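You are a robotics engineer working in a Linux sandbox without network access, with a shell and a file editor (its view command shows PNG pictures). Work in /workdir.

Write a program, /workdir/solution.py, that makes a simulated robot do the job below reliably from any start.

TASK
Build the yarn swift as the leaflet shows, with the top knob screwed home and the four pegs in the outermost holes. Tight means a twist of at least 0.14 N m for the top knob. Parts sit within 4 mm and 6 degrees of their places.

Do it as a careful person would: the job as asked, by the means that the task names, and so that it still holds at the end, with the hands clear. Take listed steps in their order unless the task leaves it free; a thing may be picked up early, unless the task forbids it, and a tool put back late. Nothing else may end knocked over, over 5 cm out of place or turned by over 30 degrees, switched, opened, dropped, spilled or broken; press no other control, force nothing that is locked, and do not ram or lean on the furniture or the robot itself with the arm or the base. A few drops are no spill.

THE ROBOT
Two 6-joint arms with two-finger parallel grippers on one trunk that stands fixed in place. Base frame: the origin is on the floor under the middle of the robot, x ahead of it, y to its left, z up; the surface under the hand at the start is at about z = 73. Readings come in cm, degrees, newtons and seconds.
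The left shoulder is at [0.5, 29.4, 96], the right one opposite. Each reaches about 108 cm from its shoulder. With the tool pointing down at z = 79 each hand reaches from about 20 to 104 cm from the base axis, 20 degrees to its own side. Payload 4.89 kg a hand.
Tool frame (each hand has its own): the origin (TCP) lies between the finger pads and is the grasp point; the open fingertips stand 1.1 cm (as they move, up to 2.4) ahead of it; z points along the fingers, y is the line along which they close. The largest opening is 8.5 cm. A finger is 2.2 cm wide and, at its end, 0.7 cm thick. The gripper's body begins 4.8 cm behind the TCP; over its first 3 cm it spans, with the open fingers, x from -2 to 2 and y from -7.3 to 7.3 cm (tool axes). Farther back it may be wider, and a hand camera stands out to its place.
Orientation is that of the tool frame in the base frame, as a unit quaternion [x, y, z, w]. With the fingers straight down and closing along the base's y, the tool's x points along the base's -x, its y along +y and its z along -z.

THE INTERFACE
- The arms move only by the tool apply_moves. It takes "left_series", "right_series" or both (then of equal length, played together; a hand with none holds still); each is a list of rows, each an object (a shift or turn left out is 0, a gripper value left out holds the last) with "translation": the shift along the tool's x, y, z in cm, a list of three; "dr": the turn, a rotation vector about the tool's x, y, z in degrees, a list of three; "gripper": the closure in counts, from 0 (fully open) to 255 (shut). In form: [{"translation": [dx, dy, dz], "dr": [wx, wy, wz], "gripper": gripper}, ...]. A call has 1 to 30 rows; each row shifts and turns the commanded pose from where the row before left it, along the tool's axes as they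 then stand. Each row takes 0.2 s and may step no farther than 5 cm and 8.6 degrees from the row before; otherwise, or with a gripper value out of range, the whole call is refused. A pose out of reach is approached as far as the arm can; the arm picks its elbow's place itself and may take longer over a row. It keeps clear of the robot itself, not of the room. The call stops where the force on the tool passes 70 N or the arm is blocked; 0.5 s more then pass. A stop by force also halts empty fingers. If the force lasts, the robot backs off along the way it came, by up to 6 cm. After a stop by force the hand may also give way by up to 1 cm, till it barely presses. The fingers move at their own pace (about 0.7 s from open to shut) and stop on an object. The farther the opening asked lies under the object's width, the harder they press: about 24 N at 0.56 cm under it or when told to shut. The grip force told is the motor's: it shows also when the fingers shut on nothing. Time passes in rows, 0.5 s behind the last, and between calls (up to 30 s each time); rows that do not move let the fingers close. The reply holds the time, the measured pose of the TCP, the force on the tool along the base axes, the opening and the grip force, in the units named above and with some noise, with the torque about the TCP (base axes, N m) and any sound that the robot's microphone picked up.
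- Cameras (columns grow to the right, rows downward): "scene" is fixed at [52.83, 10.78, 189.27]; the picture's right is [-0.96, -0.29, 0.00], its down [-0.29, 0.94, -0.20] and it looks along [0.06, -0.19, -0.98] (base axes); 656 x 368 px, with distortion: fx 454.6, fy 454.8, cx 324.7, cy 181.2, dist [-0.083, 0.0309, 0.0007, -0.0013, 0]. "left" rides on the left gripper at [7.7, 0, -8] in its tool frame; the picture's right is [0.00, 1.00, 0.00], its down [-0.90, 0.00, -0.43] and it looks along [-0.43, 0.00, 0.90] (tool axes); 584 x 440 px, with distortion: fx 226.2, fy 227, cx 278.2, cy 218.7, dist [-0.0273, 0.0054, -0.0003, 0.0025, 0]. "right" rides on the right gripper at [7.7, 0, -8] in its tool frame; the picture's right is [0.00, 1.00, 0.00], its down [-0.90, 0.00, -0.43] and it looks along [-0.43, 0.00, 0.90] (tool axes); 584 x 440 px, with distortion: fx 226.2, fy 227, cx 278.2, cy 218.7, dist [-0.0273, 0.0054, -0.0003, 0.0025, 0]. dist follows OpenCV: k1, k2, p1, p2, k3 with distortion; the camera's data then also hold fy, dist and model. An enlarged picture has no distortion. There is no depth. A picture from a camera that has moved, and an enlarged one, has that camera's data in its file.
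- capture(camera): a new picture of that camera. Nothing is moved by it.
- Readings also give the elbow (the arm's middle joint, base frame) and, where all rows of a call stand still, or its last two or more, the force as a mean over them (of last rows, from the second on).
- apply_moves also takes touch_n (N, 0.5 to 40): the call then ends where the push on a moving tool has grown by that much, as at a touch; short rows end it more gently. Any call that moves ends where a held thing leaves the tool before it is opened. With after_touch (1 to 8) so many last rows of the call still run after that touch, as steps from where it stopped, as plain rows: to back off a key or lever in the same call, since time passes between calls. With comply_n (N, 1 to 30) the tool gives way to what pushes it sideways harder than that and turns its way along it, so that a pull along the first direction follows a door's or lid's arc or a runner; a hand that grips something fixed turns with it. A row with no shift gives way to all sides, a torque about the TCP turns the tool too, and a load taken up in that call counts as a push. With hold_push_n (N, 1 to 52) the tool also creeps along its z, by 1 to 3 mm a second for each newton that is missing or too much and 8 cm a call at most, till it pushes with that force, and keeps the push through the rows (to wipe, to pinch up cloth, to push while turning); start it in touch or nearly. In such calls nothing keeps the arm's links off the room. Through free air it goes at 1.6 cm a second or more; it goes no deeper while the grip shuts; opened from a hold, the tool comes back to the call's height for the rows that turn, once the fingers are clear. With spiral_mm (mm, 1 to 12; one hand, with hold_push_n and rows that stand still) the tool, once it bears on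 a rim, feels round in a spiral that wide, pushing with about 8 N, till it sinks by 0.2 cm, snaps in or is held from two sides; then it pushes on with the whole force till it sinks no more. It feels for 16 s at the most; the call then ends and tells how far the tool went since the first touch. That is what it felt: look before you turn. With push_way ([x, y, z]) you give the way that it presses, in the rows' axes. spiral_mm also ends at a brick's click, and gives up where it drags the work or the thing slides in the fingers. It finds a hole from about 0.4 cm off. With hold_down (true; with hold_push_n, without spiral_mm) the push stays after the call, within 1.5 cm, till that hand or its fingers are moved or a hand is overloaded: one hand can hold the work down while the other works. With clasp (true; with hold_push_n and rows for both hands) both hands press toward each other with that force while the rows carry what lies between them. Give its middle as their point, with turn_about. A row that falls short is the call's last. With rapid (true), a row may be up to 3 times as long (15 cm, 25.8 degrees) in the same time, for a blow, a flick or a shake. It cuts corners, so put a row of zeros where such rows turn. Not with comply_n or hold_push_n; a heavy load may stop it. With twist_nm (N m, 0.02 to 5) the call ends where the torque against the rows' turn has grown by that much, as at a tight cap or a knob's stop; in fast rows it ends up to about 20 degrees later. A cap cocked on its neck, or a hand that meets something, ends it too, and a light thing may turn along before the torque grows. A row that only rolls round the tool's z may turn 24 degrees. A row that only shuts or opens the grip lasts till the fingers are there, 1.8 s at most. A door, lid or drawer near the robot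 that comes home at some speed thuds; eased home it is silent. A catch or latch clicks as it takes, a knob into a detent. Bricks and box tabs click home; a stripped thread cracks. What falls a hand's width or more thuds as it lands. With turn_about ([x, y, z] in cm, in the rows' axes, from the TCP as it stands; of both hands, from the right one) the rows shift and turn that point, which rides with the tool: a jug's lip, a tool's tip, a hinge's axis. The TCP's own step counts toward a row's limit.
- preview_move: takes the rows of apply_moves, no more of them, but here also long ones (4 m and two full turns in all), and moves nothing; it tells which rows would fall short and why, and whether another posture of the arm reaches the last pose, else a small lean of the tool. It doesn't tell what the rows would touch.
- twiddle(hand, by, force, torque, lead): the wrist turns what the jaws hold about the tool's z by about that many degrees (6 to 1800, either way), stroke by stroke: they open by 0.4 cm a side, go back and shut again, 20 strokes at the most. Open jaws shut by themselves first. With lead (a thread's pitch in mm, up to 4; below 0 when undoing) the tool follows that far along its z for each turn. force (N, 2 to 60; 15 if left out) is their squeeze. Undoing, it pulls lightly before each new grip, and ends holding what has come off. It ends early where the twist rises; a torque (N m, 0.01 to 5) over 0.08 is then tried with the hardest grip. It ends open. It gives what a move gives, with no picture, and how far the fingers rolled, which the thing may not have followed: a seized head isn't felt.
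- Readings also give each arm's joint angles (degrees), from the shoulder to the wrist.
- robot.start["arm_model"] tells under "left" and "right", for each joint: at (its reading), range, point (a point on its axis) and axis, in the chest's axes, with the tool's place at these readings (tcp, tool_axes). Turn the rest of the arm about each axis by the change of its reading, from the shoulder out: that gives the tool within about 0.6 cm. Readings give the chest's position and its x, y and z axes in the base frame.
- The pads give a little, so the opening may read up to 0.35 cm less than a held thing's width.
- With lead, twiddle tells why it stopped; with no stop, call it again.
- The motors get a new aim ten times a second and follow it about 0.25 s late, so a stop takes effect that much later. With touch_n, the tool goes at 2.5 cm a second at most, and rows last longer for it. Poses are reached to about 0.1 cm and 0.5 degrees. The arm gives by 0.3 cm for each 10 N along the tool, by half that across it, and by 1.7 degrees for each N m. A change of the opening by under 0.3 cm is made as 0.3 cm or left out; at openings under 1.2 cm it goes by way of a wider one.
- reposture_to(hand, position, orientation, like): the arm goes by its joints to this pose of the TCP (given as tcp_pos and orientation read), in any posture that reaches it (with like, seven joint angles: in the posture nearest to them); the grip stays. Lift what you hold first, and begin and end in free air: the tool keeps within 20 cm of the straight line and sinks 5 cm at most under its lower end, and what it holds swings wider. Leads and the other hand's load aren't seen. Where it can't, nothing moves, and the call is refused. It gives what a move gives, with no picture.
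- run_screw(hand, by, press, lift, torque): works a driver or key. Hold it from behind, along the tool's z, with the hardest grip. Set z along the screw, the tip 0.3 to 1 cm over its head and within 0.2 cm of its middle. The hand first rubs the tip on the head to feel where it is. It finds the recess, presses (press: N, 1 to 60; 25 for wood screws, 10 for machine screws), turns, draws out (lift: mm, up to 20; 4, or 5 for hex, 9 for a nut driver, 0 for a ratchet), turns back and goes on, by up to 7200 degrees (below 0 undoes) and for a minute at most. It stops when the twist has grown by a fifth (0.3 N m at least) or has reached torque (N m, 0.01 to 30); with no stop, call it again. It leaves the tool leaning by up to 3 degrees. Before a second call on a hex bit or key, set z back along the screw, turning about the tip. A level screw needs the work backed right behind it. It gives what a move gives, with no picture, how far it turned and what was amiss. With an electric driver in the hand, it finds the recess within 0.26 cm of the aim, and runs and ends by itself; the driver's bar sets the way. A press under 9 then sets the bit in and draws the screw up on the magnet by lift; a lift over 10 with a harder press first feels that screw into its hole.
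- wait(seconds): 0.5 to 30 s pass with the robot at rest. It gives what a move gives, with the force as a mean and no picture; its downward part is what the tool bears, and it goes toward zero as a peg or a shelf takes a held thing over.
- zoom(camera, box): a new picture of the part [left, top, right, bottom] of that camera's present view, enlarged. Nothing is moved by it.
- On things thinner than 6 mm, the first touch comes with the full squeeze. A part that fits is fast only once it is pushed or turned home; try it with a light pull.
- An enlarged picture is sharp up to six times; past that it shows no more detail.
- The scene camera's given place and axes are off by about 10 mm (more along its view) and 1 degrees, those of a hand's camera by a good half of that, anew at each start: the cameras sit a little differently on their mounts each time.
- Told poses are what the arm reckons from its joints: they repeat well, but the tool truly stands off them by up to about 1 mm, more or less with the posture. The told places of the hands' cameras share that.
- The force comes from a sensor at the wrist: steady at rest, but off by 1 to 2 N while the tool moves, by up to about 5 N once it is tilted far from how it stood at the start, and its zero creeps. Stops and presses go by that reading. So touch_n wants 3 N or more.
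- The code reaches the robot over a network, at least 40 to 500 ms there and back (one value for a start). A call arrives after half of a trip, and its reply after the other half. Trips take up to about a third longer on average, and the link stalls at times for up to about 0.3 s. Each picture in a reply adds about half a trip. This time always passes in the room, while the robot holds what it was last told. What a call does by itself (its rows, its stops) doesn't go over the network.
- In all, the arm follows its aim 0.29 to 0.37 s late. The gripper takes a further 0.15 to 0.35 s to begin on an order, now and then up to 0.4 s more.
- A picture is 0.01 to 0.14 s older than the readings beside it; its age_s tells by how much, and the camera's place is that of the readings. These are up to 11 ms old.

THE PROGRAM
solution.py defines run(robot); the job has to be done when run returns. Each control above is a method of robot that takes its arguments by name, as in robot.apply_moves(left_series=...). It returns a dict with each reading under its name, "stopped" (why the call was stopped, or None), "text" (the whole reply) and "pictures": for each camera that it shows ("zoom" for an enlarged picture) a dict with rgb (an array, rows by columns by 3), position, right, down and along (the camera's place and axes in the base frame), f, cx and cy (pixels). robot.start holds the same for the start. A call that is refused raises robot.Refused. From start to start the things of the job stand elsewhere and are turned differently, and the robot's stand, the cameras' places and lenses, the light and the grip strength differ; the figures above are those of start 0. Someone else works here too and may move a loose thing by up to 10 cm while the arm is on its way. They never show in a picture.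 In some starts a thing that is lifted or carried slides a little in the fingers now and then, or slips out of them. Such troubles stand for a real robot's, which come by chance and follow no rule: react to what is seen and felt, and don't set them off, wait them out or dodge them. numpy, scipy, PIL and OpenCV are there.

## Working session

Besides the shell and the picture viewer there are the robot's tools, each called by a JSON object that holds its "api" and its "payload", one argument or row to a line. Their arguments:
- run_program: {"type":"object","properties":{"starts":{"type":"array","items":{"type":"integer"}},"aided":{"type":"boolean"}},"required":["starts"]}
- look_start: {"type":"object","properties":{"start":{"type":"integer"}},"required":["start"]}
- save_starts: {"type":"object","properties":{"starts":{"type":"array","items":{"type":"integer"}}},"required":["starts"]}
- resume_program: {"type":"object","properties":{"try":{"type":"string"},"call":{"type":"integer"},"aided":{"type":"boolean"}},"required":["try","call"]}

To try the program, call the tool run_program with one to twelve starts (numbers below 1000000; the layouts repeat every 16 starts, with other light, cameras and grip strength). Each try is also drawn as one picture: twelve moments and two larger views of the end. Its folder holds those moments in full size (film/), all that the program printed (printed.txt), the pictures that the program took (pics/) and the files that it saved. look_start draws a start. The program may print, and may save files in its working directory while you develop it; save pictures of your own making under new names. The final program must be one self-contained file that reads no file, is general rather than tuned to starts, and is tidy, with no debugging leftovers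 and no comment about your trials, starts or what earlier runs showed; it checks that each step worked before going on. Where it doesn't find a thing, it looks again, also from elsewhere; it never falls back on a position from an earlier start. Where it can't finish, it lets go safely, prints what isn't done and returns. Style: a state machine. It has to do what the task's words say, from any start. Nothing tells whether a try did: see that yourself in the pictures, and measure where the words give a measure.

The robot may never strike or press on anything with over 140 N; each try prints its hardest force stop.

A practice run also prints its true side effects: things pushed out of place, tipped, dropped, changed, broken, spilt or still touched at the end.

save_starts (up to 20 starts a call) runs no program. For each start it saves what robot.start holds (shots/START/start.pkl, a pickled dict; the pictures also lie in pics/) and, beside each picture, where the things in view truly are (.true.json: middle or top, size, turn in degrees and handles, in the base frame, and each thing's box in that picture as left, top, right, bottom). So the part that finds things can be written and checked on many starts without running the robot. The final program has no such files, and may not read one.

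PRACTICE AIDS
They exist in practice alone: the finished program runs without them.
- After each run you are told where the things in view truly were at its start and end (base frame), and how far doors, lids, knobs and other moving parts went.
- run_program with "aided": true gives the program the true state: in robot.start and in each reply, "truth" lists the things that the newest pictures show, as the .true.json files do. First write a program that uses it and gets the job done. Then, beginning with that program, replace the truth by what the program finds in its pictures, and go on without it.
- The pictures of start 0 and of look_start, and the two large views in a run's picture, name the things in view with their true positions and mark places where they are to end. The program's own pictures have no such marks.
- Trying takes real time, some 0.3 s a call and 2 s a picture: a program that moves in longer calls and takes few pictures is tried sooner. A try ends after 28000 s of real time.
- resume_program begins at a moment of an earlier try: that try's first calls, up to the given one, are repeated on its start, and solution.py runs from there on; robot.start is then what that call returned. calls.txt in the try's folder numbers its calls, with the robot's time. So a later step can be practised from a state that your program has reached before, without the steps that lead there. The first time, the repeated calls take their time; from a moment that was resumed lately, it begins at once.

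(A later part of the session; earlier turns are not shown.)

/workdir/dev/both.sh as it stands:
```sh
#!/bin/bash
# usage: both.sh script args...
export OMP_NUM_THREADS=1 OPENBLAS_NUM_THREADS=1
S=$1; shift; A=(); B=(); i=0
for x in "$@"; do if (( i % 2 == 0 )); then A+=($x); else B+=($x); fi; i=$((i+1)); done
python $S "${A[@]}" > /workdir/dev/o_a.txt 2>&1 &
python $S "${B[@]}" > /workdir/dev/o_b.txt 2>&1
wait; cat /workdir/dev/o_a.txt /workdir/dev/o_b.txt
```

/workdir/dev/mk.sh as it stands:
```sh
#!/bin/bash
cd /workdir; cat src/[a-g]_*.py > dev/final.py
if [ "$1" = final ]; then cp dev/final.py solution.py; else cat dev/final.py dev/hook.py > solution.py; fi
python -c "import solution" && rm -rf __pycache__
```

```bash
cd /workdir && cat src/c_vision.py; cat dev/hook.py dev/stress.py dev/mkres.py dev/tr.sh
```

```text
# ---------------------------------------------------------------- pictures

GREEN = (-0.19, 0.16)


class View:
    """A picture without distortion, the pose of its camera, and the grippers that show in it."""

    def __init__(self, picture, mount=np.eye(4), blockers=()):
        axes = np.column_stack([picture[name] for name in ("right", "down", "along")])
        self.pose = frame(picture["position"], Rotation.from_matrix(axes).as_matrix()) @ mount
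        self.focal = picture["f"]
        self.centre = np.array([picture["cx"], picture["cy"]])
        self.size = np.array(picture["rgb"].shape[1::-1])
        self.blockers = list(blockers)
        self.tones = np.log(cv2.GaussianBlur(picture["rgb"].astype(np.float32), (0, 0), 0.9) + 12)

    def remounted(self, correction):
        view = copy(self)
        view.pose = self.pose @ correction
        return view

    def project(self, points):
        """The pixels and depths of points."""
        local = apply(inv(self.pose), points)
        depth = np.maximum(local[..., 2:], 0.5)
        return self.centre + self.focal * local[..., :2] / depth, depth[..., 0]

    def shows(self, pixels, margin=4):
        return ((pixels > margin) & (pixels < self.size - 1 - margin)).all(-1)

    def sample(self, image, pixels):
        whole = np.clip(np.rint(pixels), 0, self.size - 1).astype(int)
        return image[whole[..., 1], whole[..., 0]]

    def edge_pixels(self, points, ways):
        """Where points on edges appear, the edges' normals there, and the cm per pixel."""
        pixels, depth = self.project(points)
        along = unit(self.project(points + 0.01 * ways)[0] - pixels)
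        return pixels, along[..., ::-1] * [1, -1], depth / self.focal

    def hides(self, points, things):
        """Which points lie behind one of the things or behind a gripper."""
        rays = self.pose[:3, 3] - points
        lengths, ways = norm(rays, axis=1) - 3, unit(rays)
        hidden = np.zeros(len(points), bool)
        for limit, group in ((-0.03, things), (0.1, self.blockers)):
            for shape, pose in group:
                starts, local_ways = apply(inv(pose), points), ways @ pose[:3, :3]
                index = np.flatnonzero(~hidden)
                travel = np.full(len(index), 0.15)
                for _ in range(24):
                    distance = shape.distance(starts[index] + local_ways[index] * travel[:, None])
                    hidden[index[distance < limit]] = True
                    travel = travel + np.maximum(distance, 0.2)
                    going = (distance >= limit) & (travel < lengths[index])
                    index, travel = index[going], travel[going]
                    if len(index) == 0:
                        break
        return hidden

    @cached_property
    def colours(self):
        """A mask for each colour, judged against the table's green to undo the colour cast."""
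        hue = -np.diff(self.tones, axis=2)
        table = hue[(hue[..., 1] - hue[..., 0] > 0.22) & (hue[..., 0] < -0.04) & (hue[..., 1] > 0)]
        red, yellow = np.moveaxis(hue - (np.median(table, 0) if len(table) > 2000 else GREEN), 2, 0)
        paper = (red > 0.1) & (red < 0.3) & (yellow < 0.05)
        light = self.tones.mean(2)
        ink = cv2.morphologyEx(light, cv2.MORPH_BLACKHAT, np.ones((9, 9), np.uint8)) > 0.15
        return {"green": (red < 0.09) & (np.abs(yellow) < 0.11),
                "red": red > 0.44,
                "pale": (red > 0.2) & (red < 0.52) & (yellow > 0.05) & (yellow < 0.4),
                "brass": (red > 0.2) & (red < 0.5) & (yellow > 0.36),
                "paper": paper,
                "print": (cv2.blur(1.0 * ink, (15, 15)) > 0.05) & (cv2.blur(1.0 * paper, (15, 15)) > 0.3)}

    def has(self, colour, points, unseen=False):
        """Which points appear in that colour; those outside the picture count as unseen says."""
        pixels = self.project(points)[0]
        return np.where(self.shows(pixels), self.sample(self.colours[colour], pixels), unseen)

    @cached_property
    def crisp_edges(self):
        """Per pixel, the doubled direction of a sharp edge; soft shadows count for little."""
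        dx, dy = (cv2.Sobel(self.tones, -1, *order, scale=1 / 8) for order in ((1, 0), (0, 1)))
        strength = np.sqrt((dx * dx + dy * dy).sum(2))
        scale = strength ** 2 + (1.5 * cv2.blur(strength, (13, 13))) ** 2 + 0.012 ** 2
        return np.dstack([(dx * dx - dy * dy).sum(2) / scale, 2 * (dx * dy).sum(2) / scale])

    def nearest_edges(self, pixels, normals, reach):
        """The offset along each normal, in pixels, of the likeliest edge, and its clearness."""
        offsets = np.arange(-int(reach) - 7, int(reach) + 8)
        across = pixels[:, None] + normals[:, None] * offsets[:, None]
        along = (normals[:, ::-1] * [1, -1])[:, None]
        profile = np.mean([cv2.remap(self.tones, (across + k * along).astype(np.float32), None,
                                     cv2.INTER_LINEAR, borderMode=cv2.BORDER_REPLICATE)
                           for k in (-3, -1.5, 0, 1.5, 3)], 0)
        slope = norm(np.gradient(profile, axis=1), axis=2)
        ridge = slope - cv2.blur(slope, (11, 1))
        before, here, after = slope[:, 5:-7], slope[:, 6:-6], slope[:, 7:-5]
        clear = np.maximum(ridge[:, 6:-6] - 0.002, 0) * (here >= before) * (here > after)
        clear /= clear + 0.006
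        best = np.argmax(clear * np.exp(-(offsets[6:-6] / reach) ** 2), 1)
        before, here, after, clear = (v[np.arange(len(best)), best] for v in (before, here, after, clear))
        nudge = 0.5 * (before - after) / np.minimum(before - 2 * here + after, -1e-6)
        return offsets[6:-6][best] + np.clip(nudge, -0.5, 0.5), clear


# ---------------------------------------------------------------- fitting shapes to pictures

# How far a guess may be off, along and about the shape's own axes.
FREE = (2.0, 2.0, 2.0, 20.0, 20.0, 20.0)
FLAT = (2.0, 2.0, 0.5, 0.1, 0.1, 20.0)
ROCKING = (2.0, 2.0, 0.05, 1.0, 3.0, 10.0)
PINCHED = (1.0, 0.3, 1.0, 0.5, 10.0, 0.5)
GOOD = 0.5


@dataclass
class Fit:
    """A shape's pose; marks tells for each view which edge points were sought and how they matched."""
    shape: Shape
    pose: np.ndarray
    mount: np.ndarray = field(default_factory=frame)
    marks: list = field(default_factory=list)

    @property
    def quality(self):
        return agreement(match for _, match in self.marks)

    @property
    def likeness(self):
        """The quality, with weight on the edges that tell the shape from things like it."""
        return (self.quality + agreement(match[self.shape.telling(own)] for own, match in self.marks)) / 2


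def agreement(matches):
    """The share of edge points that match; few points count for less."""
    matches = np.concatenate([[], *matches])
    return matches.sum() / (len(matches) + 10)


def small_move(step):
    return frame(step[:3], Rotation.from_rotvec(step[3:]).as_matrix())


def visible_edges(shape, pose, view, things):
    edges = shape.fine
    index = np.flatnonzero(edges.facing(apply(inv(pose), view.pose[:3, 3])))
    index = index[view.shows(view.project(apply(pose, edges.point[index]))[0])]
    return index[~view.hides(apply(pose, edges.point[index]), [(shape, pose), *things])]


def fit(shape, guess, views, things=(), spread=FREE, reach=0.4, calibrate=False):
    """Moves a shape from a guess until its edges lie on those of the views.

    Edges are sought as far as reach at first, and the things may hide some.
    With calibrate, the views' common camera mount is corrected as well.
    """
    middle = shift(z=shape.height / 2)
    stiffness = 1 / np.square([*spread[:3], *np.radians(spread[3:]),
                               *[1.0 if calibrate else 1e-5] * 3, *[0.02 if calibrate else 1e-6] * 3])
    result, total = Fit(shape, guess), np.zeros(12)
    for round_, shrink in enumerate((1, 1, 0.7, 0.5, 0.35, 0.25, 0.15, 0.1, 0.0, 0.0)):
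        if round_ % 3 == 0:
            indices = [visible_edges(shape, result.pose, view, things) for view in views]
        matrix, target = np.diag(stiffness), -stiffness * total
        result.marks = []
        for view, index in zip(views, indices):
            if len(index) == 0:
                continue
            own = shape.fine.point[index]
            points = apply(result.pose, own)
            pixels, normals, size = view.edge_pixels(points, shape.fine.way[index] @ result.pose[:3, :3].T)
            span = max(reach * shrink / np.median(size), 0.05 / np.median(size), 2.5)
            offset, clear = view.nearest_edges(pixels, normals, span)
            local = apply(inv(view.pose), points)
            slope = np.column_stack([normals, -(normals * local[:, :2]).sum(1) / local[:, 2]])
            own_slope = slope @ view.pose[:3, :3].T @ result.pose[:3, :3]
            jacobian = np.hstack([own_slope, np.cross(own - middle[:3, 3], own_slope),
                                  -slope, -np.cross(local, slope)])
            weight = clear / (1 + (2.5 * offset / span) ** 2) / (0.03 + size) ** 2
            weight *= min(1, 80 / len(index))
            matrix += jacobian.T @ (weight[:, None] * jacobian)
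            target += jacobian.T @ (weight * offset * size)
            result.marks.append((own, clear * np.exp(-0.5 * (offset / (0.7 + 0.02 / size)) ** 2)))
        step = np.linalg.solve(matrix, target)
        total += step
        result.pose = result.pose @ middle @ small_move(step[:6]) @ inv(middle)
        if calibrate:
            result.mount = result.mount @ small_move(step[6:])
            views = [view.remounted(small_move(step[6:])) for view in views]
    return result


def best_fit(fits):
    return max(fits, key=lambda result: result.likeness, default=Fit(None, None))


# ---------------------------------------------------------------- finding shapes in pictures

SURFACES = [TABLE, TABLE + 0.8, TABLE + 1.6]
SWIFT_TOPS = [TABLE + 2.2, TABLE + 6.6]


def edge_scores(shape, poses, view, blur):
    """For each pose, how well the view's edges, blurred by so many cm, follow the shape's."""
    edges = shape.coarse
    sigma = max(1.0, blur * view.focal / np.median(view.project(poses[:, :3, 3])[1]))
    evidence = cv2.GaussianBlur(view.crisp_edges, (0, 0), min(sigma, 30)) * sigma
    scores = []
    for chunk in np.array_split(poses, len(poses) // 1500 + 1):
        eyes = np.einsum("nji,nj->ni", chunk[:, :3, :3], view.pose[:3, 3] - chunk[:, :3, 3])
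        owner, index = np.nonzero(edges.facing(eyes))
        axes = chunk[owner, :3, :3]
        points = np.einsum("nij,nj->ni", axes, edges.point[index]) + chunk[owner, :3, 3]
        pixels, normals, _ = view.edge_pixels(points, np.einsum("nij,nj->ni", axes, edges.way[index]))
        (nx, ny), (a, b) = normals.T, view.sample(evidence, pixels).T
        value = np.minimum(a * (nx * nx - ny * ny) + b * 2 * nx * ny, 0.8) * view.shows(pixels)
        scores.append(np.bincount(owner, value, len(chunk)) / (np.bincount(owner, None, len(chunk)) + 1))
    return np.concatenate(scores)


def likeliest(shape, poses, views, blur):
    return poses[np.argmax(sum(edge_scores(shape, poses, view, blur) for view in views))]


def tipped(shape, angle, height):
    return shift(z=height) @ turn("y", angle) @ shift(z=-shape.height / 2)


def lying(shape):
    """The pose of a turned part on its side."""
    return tipped(shape, 88, 0.85) if shape is PEG else tipped(shape, 76 if shape is KNOB else 90, shape.radius)


def stances(shape, upset):
    """The ways in which a shape may rest on a surface; with upset, those after a fall as well."""
    def around(count, angle=360):
        return turn("z", np.linspace(0, angle, count, endpoint=False))

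    ways = [around(60, 180) if isinstance(shape, Bar) else around(1)]
    if upset and isinstance(shape, Bar):
        ways += [around(120) @ shift(z=rise) @ turn("y", np.degrees(rise / shape.radius))
                 for rise in (1.2, 2.4)]
        ways += [around(120) @ shift(z=rise) @ rolled(shape, 1).roll for rise in (0, 1.6)]
    elif upset and shape is PEG:
        ways += [around(60) @ lying(shape), around(60) @ tipped(shape, 78, 1.8),
                 around(60) @ tipped(shape, 102, 2.0)]
    elif upset:
        ways += [around(8) @ tipped(shape, 22, shape.height / 2 + 0.3), around(16) @ lying(shape)]
    if upset and shape is KNOB:
        ways += [around(1) @ tipped(shape, 180, shape.height / 2)]
    return np.vstack(ways)


def spots_around(centre, radius, step, heights=SURFACES):
    offsets = np.arange(-radius, radius + 1e-6, step)
    return lattice(centre[0] + offsets, centre[1] + offsets, heights)


def likely_poses(shape, views, spots, count, upset=False, apart=True):
    """The poses over the spots that suit the views' colours and edges best, the best first.

    They differ in place or, if they need not lie apart, in stance.
    """
    def coloured(probes):
        """Which sets of probes show in the shape's colour, unless an arm of the swift covers them."""
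        colours = {shape.colour, "red"} if upset else {shape.colour}
        votes = sum(np.any([view.has(colour, probes, True) for colour in colours], 0).mean(1) > 0.6
                    for view in views)
        seen = sum(view.has(shape.colour, probes).mean(1) for view in views)
        return (votes >= min(len(views), 2)) & (seen > 0.6 * max(len(views) - 1, 1))

    def candidates(way):
        """Poses in one stance; along a long thing that has fallen, few are needed."""
        some = spots
        if upset and shape.extent > 5:
            along = way[:3, 0 if isinstance(shape, Bar) else 2] * [1, 1, 0]
            some = spots[(spots @ along) % (6.4 * shape.blur) < 1.6 * shape.blur]
        return frame(some[coloured(some[:, None] + apply(way, shape.probes))]) @ way

    poses = np.vstack([candidates(way) for way in stances(shape, upset)])
    if len(poses) == 0:
        return []
    scores = sum(edge_scores(shape, poses, view, shape.blur) for view in views)
    middles, axes = apply(poses, shape.height / 2 * UP), poses[:, :3, 2]
    best = []
    while len(best) < count and scores.max() > 0:
        index = np.argmax(scores)
        best.append(poses[index])
        near = norm(middles - middles[index], axis=1) < min(shape.radius, 3.0) + 0.7
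        scores[near & (apart | (axes @ axes[index] > 0.95))] = 0
    return best


def likely_rolls(bar, pose, views):
    """For each eighth of a turn about its length, the likeliest pose of a bar close to a pose."""
    middle = shift(z=bar.height / 2)
    y, z, roll = lattice(*[np.arange(-2.4, 2.5, 0.4)] * 2, (-15, 0, 15)).T
    poses = pose @ middle @ frame(np.column_stack([0 * y, y, z])) @ turn("x", roll)
    return [likeliest(bar, poses @ turn("x", angle) @ inv(middle), views, 0.3)
            for angle in range(0, 360, 45)]


def home_in(shape, guess, views, things=(), reach=0.6):
    """Fits a shape from a rough guess; a long one may lie farther along, and a peg end for end."""
    pose = fit(shape, guess, views, things, reach=reach).pose
    slides = np.arange(-0.6 * shape.extent, 0.6 * shape.extent, 0.15)
    if isinstance(shape, Bar):
        rows = [pose @ frame(np.outer(slides, (1, 0, 0)))]
    elif shape is PEG and lean(pose) > 20:
        rows = [end @ frame(np.outer(slides, UP)) for end in (pose, pose @ tipped(PEG, 180, PEG.height / 2))]
    else:
        rows = [pose[None]]
    return best_fit(fit(shape, likeliest(shape, row, views, 0.12), views, things, reach=reach / 2) for row in rows)


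def find_leaflet(views, spots):
    """The pose of the printed sheet that stands on one of the spots and faces the robot."""
    places, yaws = lattice(np.arange(len(spots)), np.arange(-60, 61, 4)).T
    spots = spots[places.astype(int)]
    poses = level(spots, bearing(spots) - 90 + yaws)
    tests = (("paper", LEAFLET.margin), ("green", LEAFLET.surround), ("print", LEAFLET.print))
    scores = np.array([np.prod([view.has(colour, apply(poses, points)).mean(1)
                                for colour, points in tests], 0) for view in views])
    best = np.argmax((scores ** 2).sum(0))
    if scores[:, best].max() < 0.2:
        raise Setback("the leaflet is not to be seen")
    view = views[np.argmax(scores[:, best])]
    return levelled(fit(LEAFLET, poses[best], [view], spread=(4, 4, 1, 1, 1, 10), reach=3).pose)


# ---- DEV HOOK
import pickle, time, traceback
TRACE=[]; TAP=[None]
def _pack(r):
    r=dict(r)
    if r.get('pictures'): r['pictures']={k:dict(p,rgb=cv2.imencode('.png',np.ascontiguousarray(p['rgb']))[1]) for k,p in r['pictures'].items()}
    return r
class Tap:
    def __init__(s,robot):
        s.robot=robot; s.start=robot.start; s.Refused=robot.Refused; s.log=[('start',{},_pack(robot.start))]; s.truth=robot.start.get('truth'); s.t=0
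    def __getattr__(s,name):
        def call(**k):
            try: r=getattr(s.robot,name)(**k)
            except s.robot.Refused as e: s.log.append((name,k,{'refused':str(e)})); raise
            s.log.append((name,k,_pack(r))); s.t=r.get('t',s.t)
            if r.get('pictures'): s.truth=r.get('truth')
            if r.get('stopped') or 'touch_n' in k or name=='twiddle':
                h=k.get('hand') or ('left' if 'left_series' in k else 'right')
                T('   %s %s z%.2f F%s w%.2f %s'%(name[:5],h[0],r[h+'_tcp_pos'][2],r[h+'_contact_force'],r[h+'_grip_width'],(r['stopped'] or '')[:40]))
            return r
        return call
def T(x): TRACE.append('%4d %5.0f %s'%(len(TAP[0].log)-1,TAP[0].t,x))
NAMES={FOOT:'swift foot',CROSS:'cross foot',SPACER:'spacer',WASHER:'brass washer',KNOB:'top knob',PEG:'yarn peg',LOWER_ARM:'swift arm',UPPER_ARM:'swift arm'}
def _v(a): return '['+' '.join('%.2f'%x for x in a)+']'
def _err(shape,pose):
    if pose is None: return 'None'
    c=apply(pose,UP*(3.8 if shape is FOOT else shape.height/2)); out='at %s y%.0f l%.1f'%(_v(c),heading(pose),lean(pose))
    ts=[t for t in TAP[0].truth or [] if t['name']==NAMES[shape.upright]]
    if ts:
        t=min(ts,key=lambda t:norm(c-t['centre'])); out+=' E%s tl%d'%(_v(c-t['centre']),t['tilt'])
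        if isinstance(shape,Bar): out+=' dy%.1f'%wrap(heading(pose)-t['yaw'],180)
    return out
def _wrap(cls,name,after):
    f=getattr(cls,name)
    def g(s,*a,**k):
        try: r=f(s,*a,**k)
        except Setback as e: T(' ! %s: %s'%(name,e)); raise
        x=after(s,r,*a,**k)
        if x: T(x)
        return r
    setattr(cls,name,g)
for _s in State:
    if _s is not State.DONE: _wrap(Builder,_s.value,lambda s,r,_s=_s:None if _s is State.CHOOSE else '%s %s -> %s'%(_s.name,s.part.name,r.name))
_wrap(Bench,'refit',lambda s,r,part,*a,**k:'  refit %s q%.2f %s'%(part.name[:6],r.quality,_err(part.shape,part.pose)))
_wrap(Bench,'refit_hold',lambda s,r,hand,*a,**k:'  hold %s q%.2f %s in %s'%(hand.part.name[:6],r.quality,_err(hand.part.shape,hand.part.pose),_v(hand.hold[:3,3])))
_wrap(Bench,'identify',lambda s,r,hand,rough,*a:'  ident %s q%.2f %s; left %d'%(NAMES[rough.shape],rough.likeness,_err(rough.shape,rough.pose),len(s.missing())))
_wrap(Bench,'calibrate',lambda s,r,hand:'  calib %s %s %s'%(hand.side,_v(hand.mount[:3,3]),_v(Rotation.from_matrix(hand.mount[:3,:3]).as_rotvec(degrees=True))))
_wrap(Bench,'take',lambda s,r,g,*a:'  took %s %s ang %s w%.2f'%(g.part.name[:6],g.hand.side,_v(tool_angles(g.hand.pose)),g.hand.reading('grip_width')))
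_wrap(Bench,'inspect',lambda s,r,hand,part:(lambda r:'  offset %s %s l%.1f y%.1f %s'%(part.name[:6],_v(r[:3,3]),lean(r),heading(r),_err(part.shape,part.pose)))(part.offset()))
_wrap(Room,'meeting',lambda s,r,g:'  meet %s %s ang %s -> q%d'%(g.side,_v(r[0][:3,3]),_v(tool_angles(r[0])),r[1].quarters))
_wrap(Builder,'once_square',lambda s,r,*a:'  drift %.1f'%-s.angle)
_wrap(Builder,'stick',lambda s,r:'  stick %s tip %s'%(r,_v((lambda t:t*[1,1,.5]+[0,0,(.25+TENON)/2] if r else t)(apply(inv(s.part.base.pose@s.part.seat),s.part.pose[:3,3])))))
_wrap(Builder,'move_both',lambda s,r,*a:'   both F %s z %s'%(_v([h.reading('contact_force')[2] for h in s.bench.hands]),_v([h.pose[2,3] for h in s.bench.hands])))
_wrap(Builder,'plan_tighten',lambda s,r:'  tighten %s %.1f helper %.1f'%(r[0].hand.side,r[0].cost,r[1].cost))
SNAPS={}; RESUME=None
SHAPES=dict(LEAFLET=LEAFLET,WALL=WALL,COLLAR=COLLAR)
def snap(B):
    b=B.bench; ix=lambda p:None if p is None else b.parts.index(p)
    return dict(parts=[{k:v for k,v in vars(p).items() if k not in('shape','base','seat','entry','name')}|{'q':p.shape.quarters} for p in b.parts],site=B.chosen_site,
      hands=[(h.mount,h.calibrated,ix(h.part),h.hold) for h in b.hands],fixtures=[([k for k,v in SHAPES.items() if v is sh][0],P) for sh,P in b.fixtures],
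      table=b.table,area=b.area,bare=b.bare,hand=B.hand and b.hands.index(B.hand),readings={k:v for k,v in b.link.readings.items() if k not in('pictures','text','truth','arm_model')},
      lens={k:(dict(p,rgb=None),p['rgb'].shape) for k,p in b.link.robot.start['pictures'].items()})
def restore(B,S):
    b=B.bench
    for p,d in zip(b.parts,S['parts']): vars(p).update(d); p.shape=rolled(p.shape,d.get('q',0))
    B.chosen_site=S.get('site',b.foot.pose if b.foot.placed else None)
    for h,(m,c,i,hold) in zip(b.hands,S['hands']): h.mount,h.calibrated,h.part,h.hold=m,c,None if i is None else b.parts[i],hold
    b.fixtures=[(SHAPES[k],P) for k,P in S['fixtures']]; b.table,b.bare,b.area,b.searches=S['table'],S['bare'],S.get('area',cv2.dilate(S['table'].astype(np.uint8),np.ones((15,15),np.uint8))>0),1; B.hand=None if S['hand'] is None else b.hands[S['hand']]
    B.survey=lambda: State.CHOOSE
_choose=Builder.choose
def _snapping(s):
    SNAPS[len(TAP[0].log)-1]=pickle.dumps(snap(s)); return _choose(s)
Builder.choose=_snapping
def run(robot):
    tap=TAP[0]=Tap(robot); t0=time.process_time(); S=RESUME and pickle.loads(RESUME)
    if S: tap.start=dict(S['readings'],pictures={k:dict(p,rgb=np.zeros(sh,np.uint8)) for k,(p,sh) in S['lens'].items()}); tap.log[0]=('resume',S,_pack(tap.start))
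    B=TAP[1:]=[Builder(tap)]; B[0].PATIENCE=globals().get('PAT',B[0].PATIENCE)
    if S: restore(B[0],S)
    try: B[0].run()
    except Exception as e:
        if type(e).__name__!='EndOfLog': print(traceback.format_exc()[-700:]); T(traceback.format_exc())
    finally:
        print('t %.0f calls %d cpu %.0f'%(tap.t,len(tap.log),time.process_time()-t0))
        if type(robot).__name__!='Replay':
            open('trace.txt','w').write('\n'.join(TRACE)+'\n'); pickle.dump(SNAPS,open('snaps.pkl','wb'))
            for i in range(0,len(tap.log),250): pickle.dump(tap.log[i:i+250],open('log%02d.pkl'%(i//250),'wb'))
_say=print
def print(*a):
    T('> '+str(a[0]))
    if not str(a[0]).startswith(('The ','Both')) or 'built' in a[0]: _say(*a)

# ---- DEV: practise recovery by letting go of some parts on the way
PLAN={}; SEEN=set(); RNG=[]
_play=Hand.play
def _dropping(s,rows,**o):
    p=s.part
    if not RNG: RNG.append(np.random.default_rng(int(1e4*abs(s.link.robot.start['pictures']['scene']['position'][0]))))
    if p is not None and p.base is not None and not p.placed and 'gripper' not in rows[0]:
        if p not in SEEN:
            SEEN.add(p); g=RNG[0]
            if g.random()<DROP: PLAN[p]=int(g.integers(5,25) if g.random()<.65 else g.integers(25,70))
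        if p in PLAN and PLAN[p]<len(rows):
            k=PLAN.pop(p); first=[dict(r) for r in rows[:k+3]]; first[k]['gripper']=int((8.53-s.opening-1.0)/.0335)
            T('  DROP %s at %s'%(p.name,_v(p.pose[:3,3])))
            return _play(s,first+[{},{'gripper':255},{},{}],**o) or (len(rows)>k+3 and _play(s,rows[k+3:],**o))
        if p in PLAN: PLAN[p]-=len(rows)
    return _play(s,rows,**o)
Hand.play=_dropping
_print2=print
def print(*a):
    if 'slipped out' in str(a[0]): T('> '+str(a[0]))
    else: _print2(*a)
import sys,pickle,zlib,base64,subprocess
run=sys.argv[1]; S=pickle.load(open(f'/workdir/runs/{run}/snaps.pkl','rb')); call=max(k for k in S if k<=int(sys.argv[2])); print('call',call)
subprocess.run('/workdir/dev/mk.sh')
open('/workdir/solution.py','a').write('\nimport zlib,base64\nRESUME=zlib.decompress(base64.b64decode(%r))\n'%base64.b64encode(zlib.compress(S[call]))+'\n'.join(sys.argv[3:])+'\n')
#!/bin/bash
# tr.sh run from to [grep]
awk -v a=$2 -v b=$3 '$1>=a && $1<=b' /workdir/runs/$1/trace.txt | grep -E "${4:-.}" | sed -E 's/  */ /g; s/-?0\.00/0/g; s/ at \[[^]]*\]//; s/stopped in row ([0-9]+).*/STOP\1/; s/^ ?([0-9]+) [0-9]+ /\1 /; s/([ [-])0\./\1./g' | cut -c1-130
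```

```bash
cd /workdir && dev/mk.sh && cat dev/mock.py | head -80; cat dev/t15.py
```

```text
import sys,os
exec(open('/workdir/dev/vt.py').read())
for f in sorted(glob.glob('/workdir/src/[d-g]_*.py')): exec(compile(open(f).read(),f,'exec'))
class Fake:
    class Refused(Exception): pass
    def __init__(s,n):
        s.start=pickle.load(open(f'/workdir/shots/{n}/start.pkl','rb')); s.r=dict(s.start); s.t=0; s.calls=0; s.pics=0; s.turns=0
    def apply_moves(s,left_series=None,right_series=None,**k):
        r=dict(s.r); s.calls+=1
        for side,rows in (('left',left_series),('right',right_series)):
            if not rows: continue
            T=frame(r[side+'_tcp_pos'],Rotation.from_quat(r[side+'_orientation']).as_matrix())
            assert len(rows)<=30
            for row in rows:
                d=np.array(row.get('translation',[0,0,0.])); w=np.array(row.get('dr',[0,0,0.]))
                if norm(d)>5 or norm(w)>8.6: raise s.Refused(f'{d} {w}')
                T=T@frame(d,Rotation.from_rotvec(w,degrees=True).as_matrix())
                if 'gripper' in row:
                    o=max(8.53-0.0335*row['gripper'],0)
                    if row['gripper']>250:
                        p=min((p for p in s.b.parts if p.pose is not None),key=lambda p:p.shape.distance(apply(inv(p.pose),T[:3,3]))); o=p.shape.width-.1
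                    r[side+'_grip_width']=o
            r[side+'_tcp_pos']=T[:3,3].tolist(); r[side+'_orientation']=Rotation.from_matrix(T[:3,:3]).as_quat().tolist()
            r[side+'_contact_force']=[0,0,max(0,(83.8+10.6-5.75-.3-T[2,3])*14)]
        s.t+=.2*len(left_series or right_series)+.9
        r['stopped']=None; s.r=r; return r
    def twiddle(s,hand,**k):
        s.turns+=k['by']; s.t+=k['by']/12; r=dict(s.r); r['stopped']='rose to the torque' if s.turns>2000 else ''; r[hand+'_grip_width']=4.4; s.r=r; return r
class MB(Bench):
    def site_faults(s,f): return s.room_faults(f)+s.reach_faults(f)
    def view(s,*a): s.link.robot.pics+=1; s.link.robot.t+=.6; return None
    def take_overview(s): s.overview=[View(p) for p in start_pics(s.n).values()]
    def calibrate(s,h): h.calibrated=True
    def map_bare_table(s,hand):
        s.bare=s.inside(s.table,CELLS)>2
        s.bare&=LEAFLET.distance(apply(inv(s.fixtures[0][1]),CELLS+UP))>2
        for t in LAY[s.n%16]:
            if t['name'] in('parts board','swift arm'): s.bare&=box_distance(apply(inv(level(t['centre'],t['yaw'])),CELLS*[1,1,0]+UP*t['centre'][2]),np.zeros(3),np.array(t['size'])/2)>(0 if t['name']!='swift arm' else 2)
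    def search(s):
        s.searches+=1
        arms=[LOWER_ARM,UPPER_ARM]
        for t in LAY[s.n%16]:
            sh={'swift foot':FOOT,'cross foot':CROSS,'spacer':SPACER,'brass washer':WASHER,'top knob':KNOB,'yarn peg':PEG}.get(t['name'])
            if t['name']=='swift arm': sh=arms[t['tilt']>90]; t=dict(t,tilt=0)
            if sh and s.missing(sh):
                P=level(t['centre'],t['yaw'])@turn('z',90*FLIP*(t['tilt']>5))@turn('y',t['tilt'])@shift(z=-t['size'][2]/2)
                if 5<t['tilt'] and sh.extent<5:
                    bd=min((u for u in LAY[s.n%16] if u['name']=='parts board'),key=lambda u:norm(np.subtract(u['centre'],t['centre']))); Bp=level(bd['centre'],bd['yaw']); q=apply(inv(Bp),np.array(t['centre']))
                    dirn=bd['yaw']+((0 if q[0]>0 else 180) if abs(q[0])-8.5>abs(q[1])-16 else (90 if q[1]>0 else -90))
                    P=level(t['centre'],dirn)@turn('y',t['tilt'])@shift(z=-t['size'][2]/2)
                if sh is FOOT: P[2,3]=73
                s.put(s.missing(sh)[0],P)
        if s.missing(): print('missing',[p.name for p in s.missing()]); raise SystemExit
    def refit(s,part,views,reach=0): pass
    def refit_hold(s,hand,views): pass
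    def inspect(s,hand,part):
        s.look(hand,part.goal()[:3,3]+min(part.shape.height/2,3)*UP,(18,7),27,(40,40))
        part.pose=spun_like(part.shape,part.base.pose@part.seat,part.pose)
class MBuilder(Builder):
    def lower(s):
        h=s.hand; h.feel(shift(z=h.part.level_goal()[2,3]-h.part.pose[2,3])@h.pose,.3); return True
    stick=lower
    def pick(s):
        st=Builder.pick(s); h=s.hand
        if st is State.SWING: s.log.append('SWING %d'%s.angle); return st
        s.log.append('%s:%s%s p%d s%d'%(s.part.name[:3],h.side[0].upper(),'' if st is State.PLACE else '*',tool_angles(h.pose)[1],slant(h.pose))); return st
    def plan_tighten(s):
        r=Builder.plan_tighten(s); s.log.append('TIGHT %s %.1f/%.1f'%(r[0].hand.side[0],r[0].cost,r[1].cost)); return r
    def site(s):
        a=s.foot.pose.copy(); f=None; st=Builder.site(s); s.log.append('site %.0f/%.0f fault %.1f->%.1f'%(gap(a,s.foot.pose),wrap(heading(a)-heading(s.foot.pose)),*s.bench.site_faults(np.array([a,s.foot.pose])))); return st
_print=print
def print(*a,**k):
    if str(a[0]).startswith(('The ','Both')) and 'built' not in a[0]: return
    _print(*a,**k)
FLIP=int(os.environ.get('FLIP',0))
for n in [int(a) for a in sys.argv[1:]]:
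    r=Fake(n); B=MBuilder(r); B.bench=b=MB(r); b.n=n; B.foot=B.part=b.foot; r.b=b; B.log=[]; B.PATIENCE=2
    t0=time.time(); print('==',n)
    try: B.run()
    except SystemExit: pass
exec(open('/workdir/dev/replay.py').read())
def offline(run,call,zooms):
    log=loadlog(run); S=pickle.load(open(f'/workdir/runs/{run}/snaps.pkl','rb')); S=pickle.loads(S[max(k for k in S if k<=call)])
    r=Replay(run); tap=TAP[0]=Tap(r); B=Builder(tap); restore(B,S); b=B.bench; vs=[]
    for i in zooms:
        j=i
        while 'left_tcp_pos' not in log[j][2]: j-=1
        b.link.readings=log[j][2]; h=b.hands[log[i][1]['camera']=='right']; tap.truth=log[i][2].get('truth')
        vs.append(pview(picture(log,i),h.mount,[s for e in b.hands for s in e.solids()]))
    return B,b,vs,log
if __name__=='__main__':
    log=loadlog('015_start13'); z=[i for i in range(456,463) if log[i][0]=='zoom']; print(z)
    for d in (np.eye(4),level((6,-4,0),0)):
        B,b,vs,log=offline('015_start13',440,z[::2]); b.put(b.foot,d@b.foot.pose@turn('z',-20*(d[0,3]>0))); b.foot.lose(); b.look=lambda *a:vs; t=time.time(); b.find_swift(); _say(time.time()-t,TRACE[-2:])
```

```bash
cd /workdir && time dev/both.sh dev/mock.py 0 1 2 3 4 5 6 7 9 10 11 12 14 15 | cut -c1-200 | tail -60
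```

```text
== 0
The yarn swift is built.
   site 3/10 fault 8.8->0.0; cro:L p0 s0; spa:L p-20 s19; was:L p-9 s9; low:L p9 s9; upp:L p19 s19; kno:R p0 s0; TIGHT r 0.3/5.1; peg:R p0 s0; peg:L p0 s0; peg:L p-10 s9; peg:R p0 s0
   sim 1221s calls 343 pics 201 cpu 42s
== 2
The yarn swift is built.
   site 4/15 fault 8.6->0.0; cro:L p0 s0; spa:R p20 s20; was:L p-10 s9; low:L p0 s0; upp:L p10 s9; kno:R* p11 s12; kno:L p0 s0; TIGHT l 0.3/5.1; peg:L p0 s0; peg:L p-10 s10; peg:L p0 s0; peg:L p0 s0
   sim 1247s calls 354 pics 206 cpu 52s
== 4
The yarn swift is built.
   site 2/5 fault 3.3->0.0; cro:L p0 s0; spa:L p-10 s9; was:L p-9 s9; low:L p0 s0; upp:L p10 s9; kno:R p0 s0; TIGHT r 0.3/5.1; peg:R p0 s0; peg:L p0 s0; peg:L p0 s0; peg:R p0 s0
   sim 1202s calls 340 pics 201 cpu 39s
== 6
The yarn swift is built.
   site 9/20 fault 12.5->0.0; cro:L p0 s0; spa:R p20 s20; was:L p-9 s9; low:L p0 s0; upp:L p9 s10; kno:L* p-10 s15; kno:L p0 s0; TIGHT r 0.2/5.1; peg:L p0 s0; peg:L p0 s0; peg:L p0 s0; peg:L p-10 s10
   sim 1255s calls 357 pics 206 cpu 39s
== 9
The yarn swift is built.
   site 4/-0 fault 3.6->0.0; cro:R p0 s0; spa:R p0 s0; was:L p-10 s9; low:L p0 s0; upp:L p0 s0; kno:R p0 s0; TIGHT r 0.2/5.1; peg:R p0 s0; peg:R p0 s0; peg:L p0 s0; peg:R p0 s0
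   sim 1211s calls 341 pics 201 cpu 33s
== 11
The yarn swift is built.
   site 14/-25 fault 7.4->0.0; cro:L p0 s0; spa:R p10 s9; was:L p-9 s9; low:L p10 s9; upp:L p-20 s19; kno:R p0 s0; TIGHT r 0.3/5.2; peg:L p0 s0; peg:L p0 s0; peg:R p-19 s19; peg:R p0 s0
   sim 1216s calls 344 pics 201 cpu 36s
== 14
The yarn swift is built.
   site 0/0 fault 0.0->0.0; cro:R p6 s5; spa:R p15 s16; was:L p-10 s9; low:L p0 s0; upp:L p10 s10; kno:L p0 s0; TIGHT r 0.3/5.1; peg:L p0 s0; peg:R p-20 s19; peg:R p0 s0; peg:L p0 s0
   sim 1188s calls 326 pics 198 cpu 31s
== 1
The yarn swift is built.
   site 6/0 fault 4.3->0.0; cro:R p0 s0; spa:R p-19 s20; was:R p-10 s9; low:L p0 s0; upp:L p0 s0; kno:R p0 s0; TIGHT r 0.2/5.1; peg:L p-10 s10; peg:R p0 s0; peg:R p0 s0; peg:L p0 s0
   sim 1224s calls 343 pics 201 cpu 32s
== 3
The yarn swift is built.
   site 3/10 fault 4.9->0.0; cro:L p0 s0; spa:L p-10 s9; was:L p-9 s9; low:L p0 s0; upp:L p9 s9; kno:R p0 s0; TIGHT r 0.3/5.2; peg:L p0 s0; peg:L p0 s0; peg:L p0 s0; peg:L p0 s0
   sim 1201s calls 339 pics 201 cpu 37s
== 5
The yarn swift is built.
   site 7/-20 fault 7.7->0.0; cro:L p0 s0; spa:L p-12 s13; was:L p-9 s9; low:L p0 s0; upp:L p0 s0; kno:R p0 s0; TIGHT r 0.2/5.1; peg:L p0 s0; peg:L p0 s0; peg:L p0 s0; peg:L p0 s0
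   sim 1199s calls 339 pics 201 cpu 36s
== 7
The yarn swift is built.
   site 0/-5 fault 1.7->0.0; cro:R p0 s0; spa:L p-9 s9; was:L p-9 s9; low:L p0 s0; upp:L p0 s0; kno:R p0 s0; TIGHT r 0.2/5.1; peg:R p-19 s19; peg:R p0 s0; peg:R p0 s0; peg:R p9 s9
   sim 1215s calls 341 pics 201 cpu 34s
== 10
The yarn swift is built.
   site 2/20 fault 8.0->0.0; cro:R p0 s0; spa:R p0 s0; was:L p-9 s9; low:L p0 s0; upp:L p-9 s10; kno:R p0 s0; TIGHT r 0.3/5.1; peg:R p0 s0; peg:L p0 s0; peg:L p0 s0; peg:R p0 s0
   sim 1192s calls 340 pics 201 cpu 36s
== 12
The yarn swift is built.
   site 3/0 fault 2.1->0.0; cro:L p2 s2; spa:L p0 s0; was:L p-10 s9; low:L p0 s0; upp:L p-9 s9; kno:R p0 s0; TIGHT r 0.2/5.2; peg:L p-10 s9; peg:L p0 s0; peg:L p0 s0; peg:R p0 s0
   sim 1195s calls 339 pics 201 cpu 34s
== 15
The yarn swift is built.
   site 0/0 fault 0.0->0.0; cro:R p0 s0; spa:R p9 s9; was:L p-9 s9; low:L p20 s19; upp:L p0 s0; kno:R p0 s0; TIGHT r 0.3/5.1; peg:R p0 s0; peg:R p0 s0; peg:R p0 s0; peg:L p0 s0
   sim 1177s calls 325 pics 198 cpu 37s
real	4m33.540s
user	8m31.337s
sys	0m3.482s
```

```bash
cd /workdir && dev/tr.sh 018_start112 300 350 | tail -20; python dev/mkres.py 018_start112 341 PAT=5
```

```text
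301 refit foot q0.85 y80 l0.0 E[-.01 .08 .09] tl0 dy-.3
304 hold lower q0.67 y125 l0.1 E[-.01 .07 .05] tl1 dy-.3 in [4.08 .04 3.37]
304 refit foot q0.84 y80 l0.0 E[-.01 .08 .11] tl0 dy-.3
305 apply l z80.55 F[1.2, .0, 1.6] w2.99 
307 PLACE lower arm -> CHECK
313 refit foot q0.71 y80 l0.1 E[.01 .06 .03] tl0 dy-.3
313 offset lower [.05 -.08 -.04] l1.3 y-.1 y125 l1.3 E[.02 .03 -.01] tl0 dy-.4
313 > The lower arm is on.
313 CHECK lower arm -> CHOOSE
317 refit upper q0.63 y132 l2.7 E[.05 .12 .09] tl180 dy-.5
321 apply l z81.03 F[1.9, .6, .8] w4.43 
326 refit upper q0.60 y131 l2.3 E[-.02 .12 .13] tl180 dy-.5
331 apply l z77.50 F[1.8, .6, .7] w4.43 
336 took upper left ang [-48.43 20.41 2.38] w2.99
339 hold upper q0.81 y131 l2.3 E[-.08 .12 -.09] tl179 dy0.1 in [3.51 .07 4.48]
339 PICK upper arm -> PLACE
339 DROP upper arm
341 ! place: the upper arm slipped out of the fingers
341 > Setback in place: the upper arm slipped out of the fingers.
341 RECOVER upper arm -> CHOOSE
call 341
```

{"api": "resume_program", "payload": {
  "try": "018_start112",
  "call": 341,
  "aided": true
}}

```text
start 112: the program ran to its end; ended at 1999 s after 574 calls; force stops 0; side effects: none; picture: runs/020_start112/film.png
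truly, at the start (base frame, cm): swift foot middle [74.1, -0.8, 76.8], turned -100.0 degrees; cross foot middle [45.8, -23.4, 74.9], turned -43.0 degrees; spacer middle [43.7, -30.2, 74.9], turned 37.0 degrees; brass washer middle [40.7, -25.9, 74.9], turned -133.0 degrees; swift arm middle [94.2, 11.3, 75.5], turned -48.0 degrees; swift arm middle [99.2, 15.7, 75.5], turned -48.0 degrees; yarn peg middle [29.3, -22.8, 79.7], turned -133.0 degrees; yarn peg middle [33.7, -26.9, 79.7], turned -133.0 degrees; yarn peg middle [38.1, -31.0, 79.7], turned -133.0 degrees; yarn peg middle [42.5, -35.1, 79.7], turned -133.0 degrees; top knob middle [51.2, -40.5, 75.2], turned 48.0 degrees; parts board middle [41.8, -27.6, 74.3], turned -133.0 degrees; leaflet middle [84.2, -35.9, 86.3], turned -139.0 degrees
truly, at the end (base frame, cm): swift foot middle [72.0, 1.3, 76.8], turned -100.0 degrees; cross foot middle [72.0, 1.3, 74.1], turned -10.0 degrees; spacer middle [72.0, 1.3, 76.3], turned 43.0 degrees; brass washer middle [72.0, 1.3, 77.6], turned -108.0 degrees; swift arm middle [71.9, 1.3, 78.7], turned -55.0 degrees; swift arm middle [71.9, 1.3, 78.7], turned -145.0 degrees; yarn peg middle [60.7, 17.2, 83.7], turned -132.0 degrees; yarn peg middle [87.8, 12.6, 83.7], turned -128.0 degrees; yarn peg middle [83.2, -14.6, 83.7], turned -128.0 degrees; yarn peg middle [56.0, -10.0, 83.7], turned -128.0 degrees; top knob middle [72.0, 1.3, 81.1], turned 59.0 degrees
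The yarn swift is built.
t 1998 calls 575 cpu 51
```

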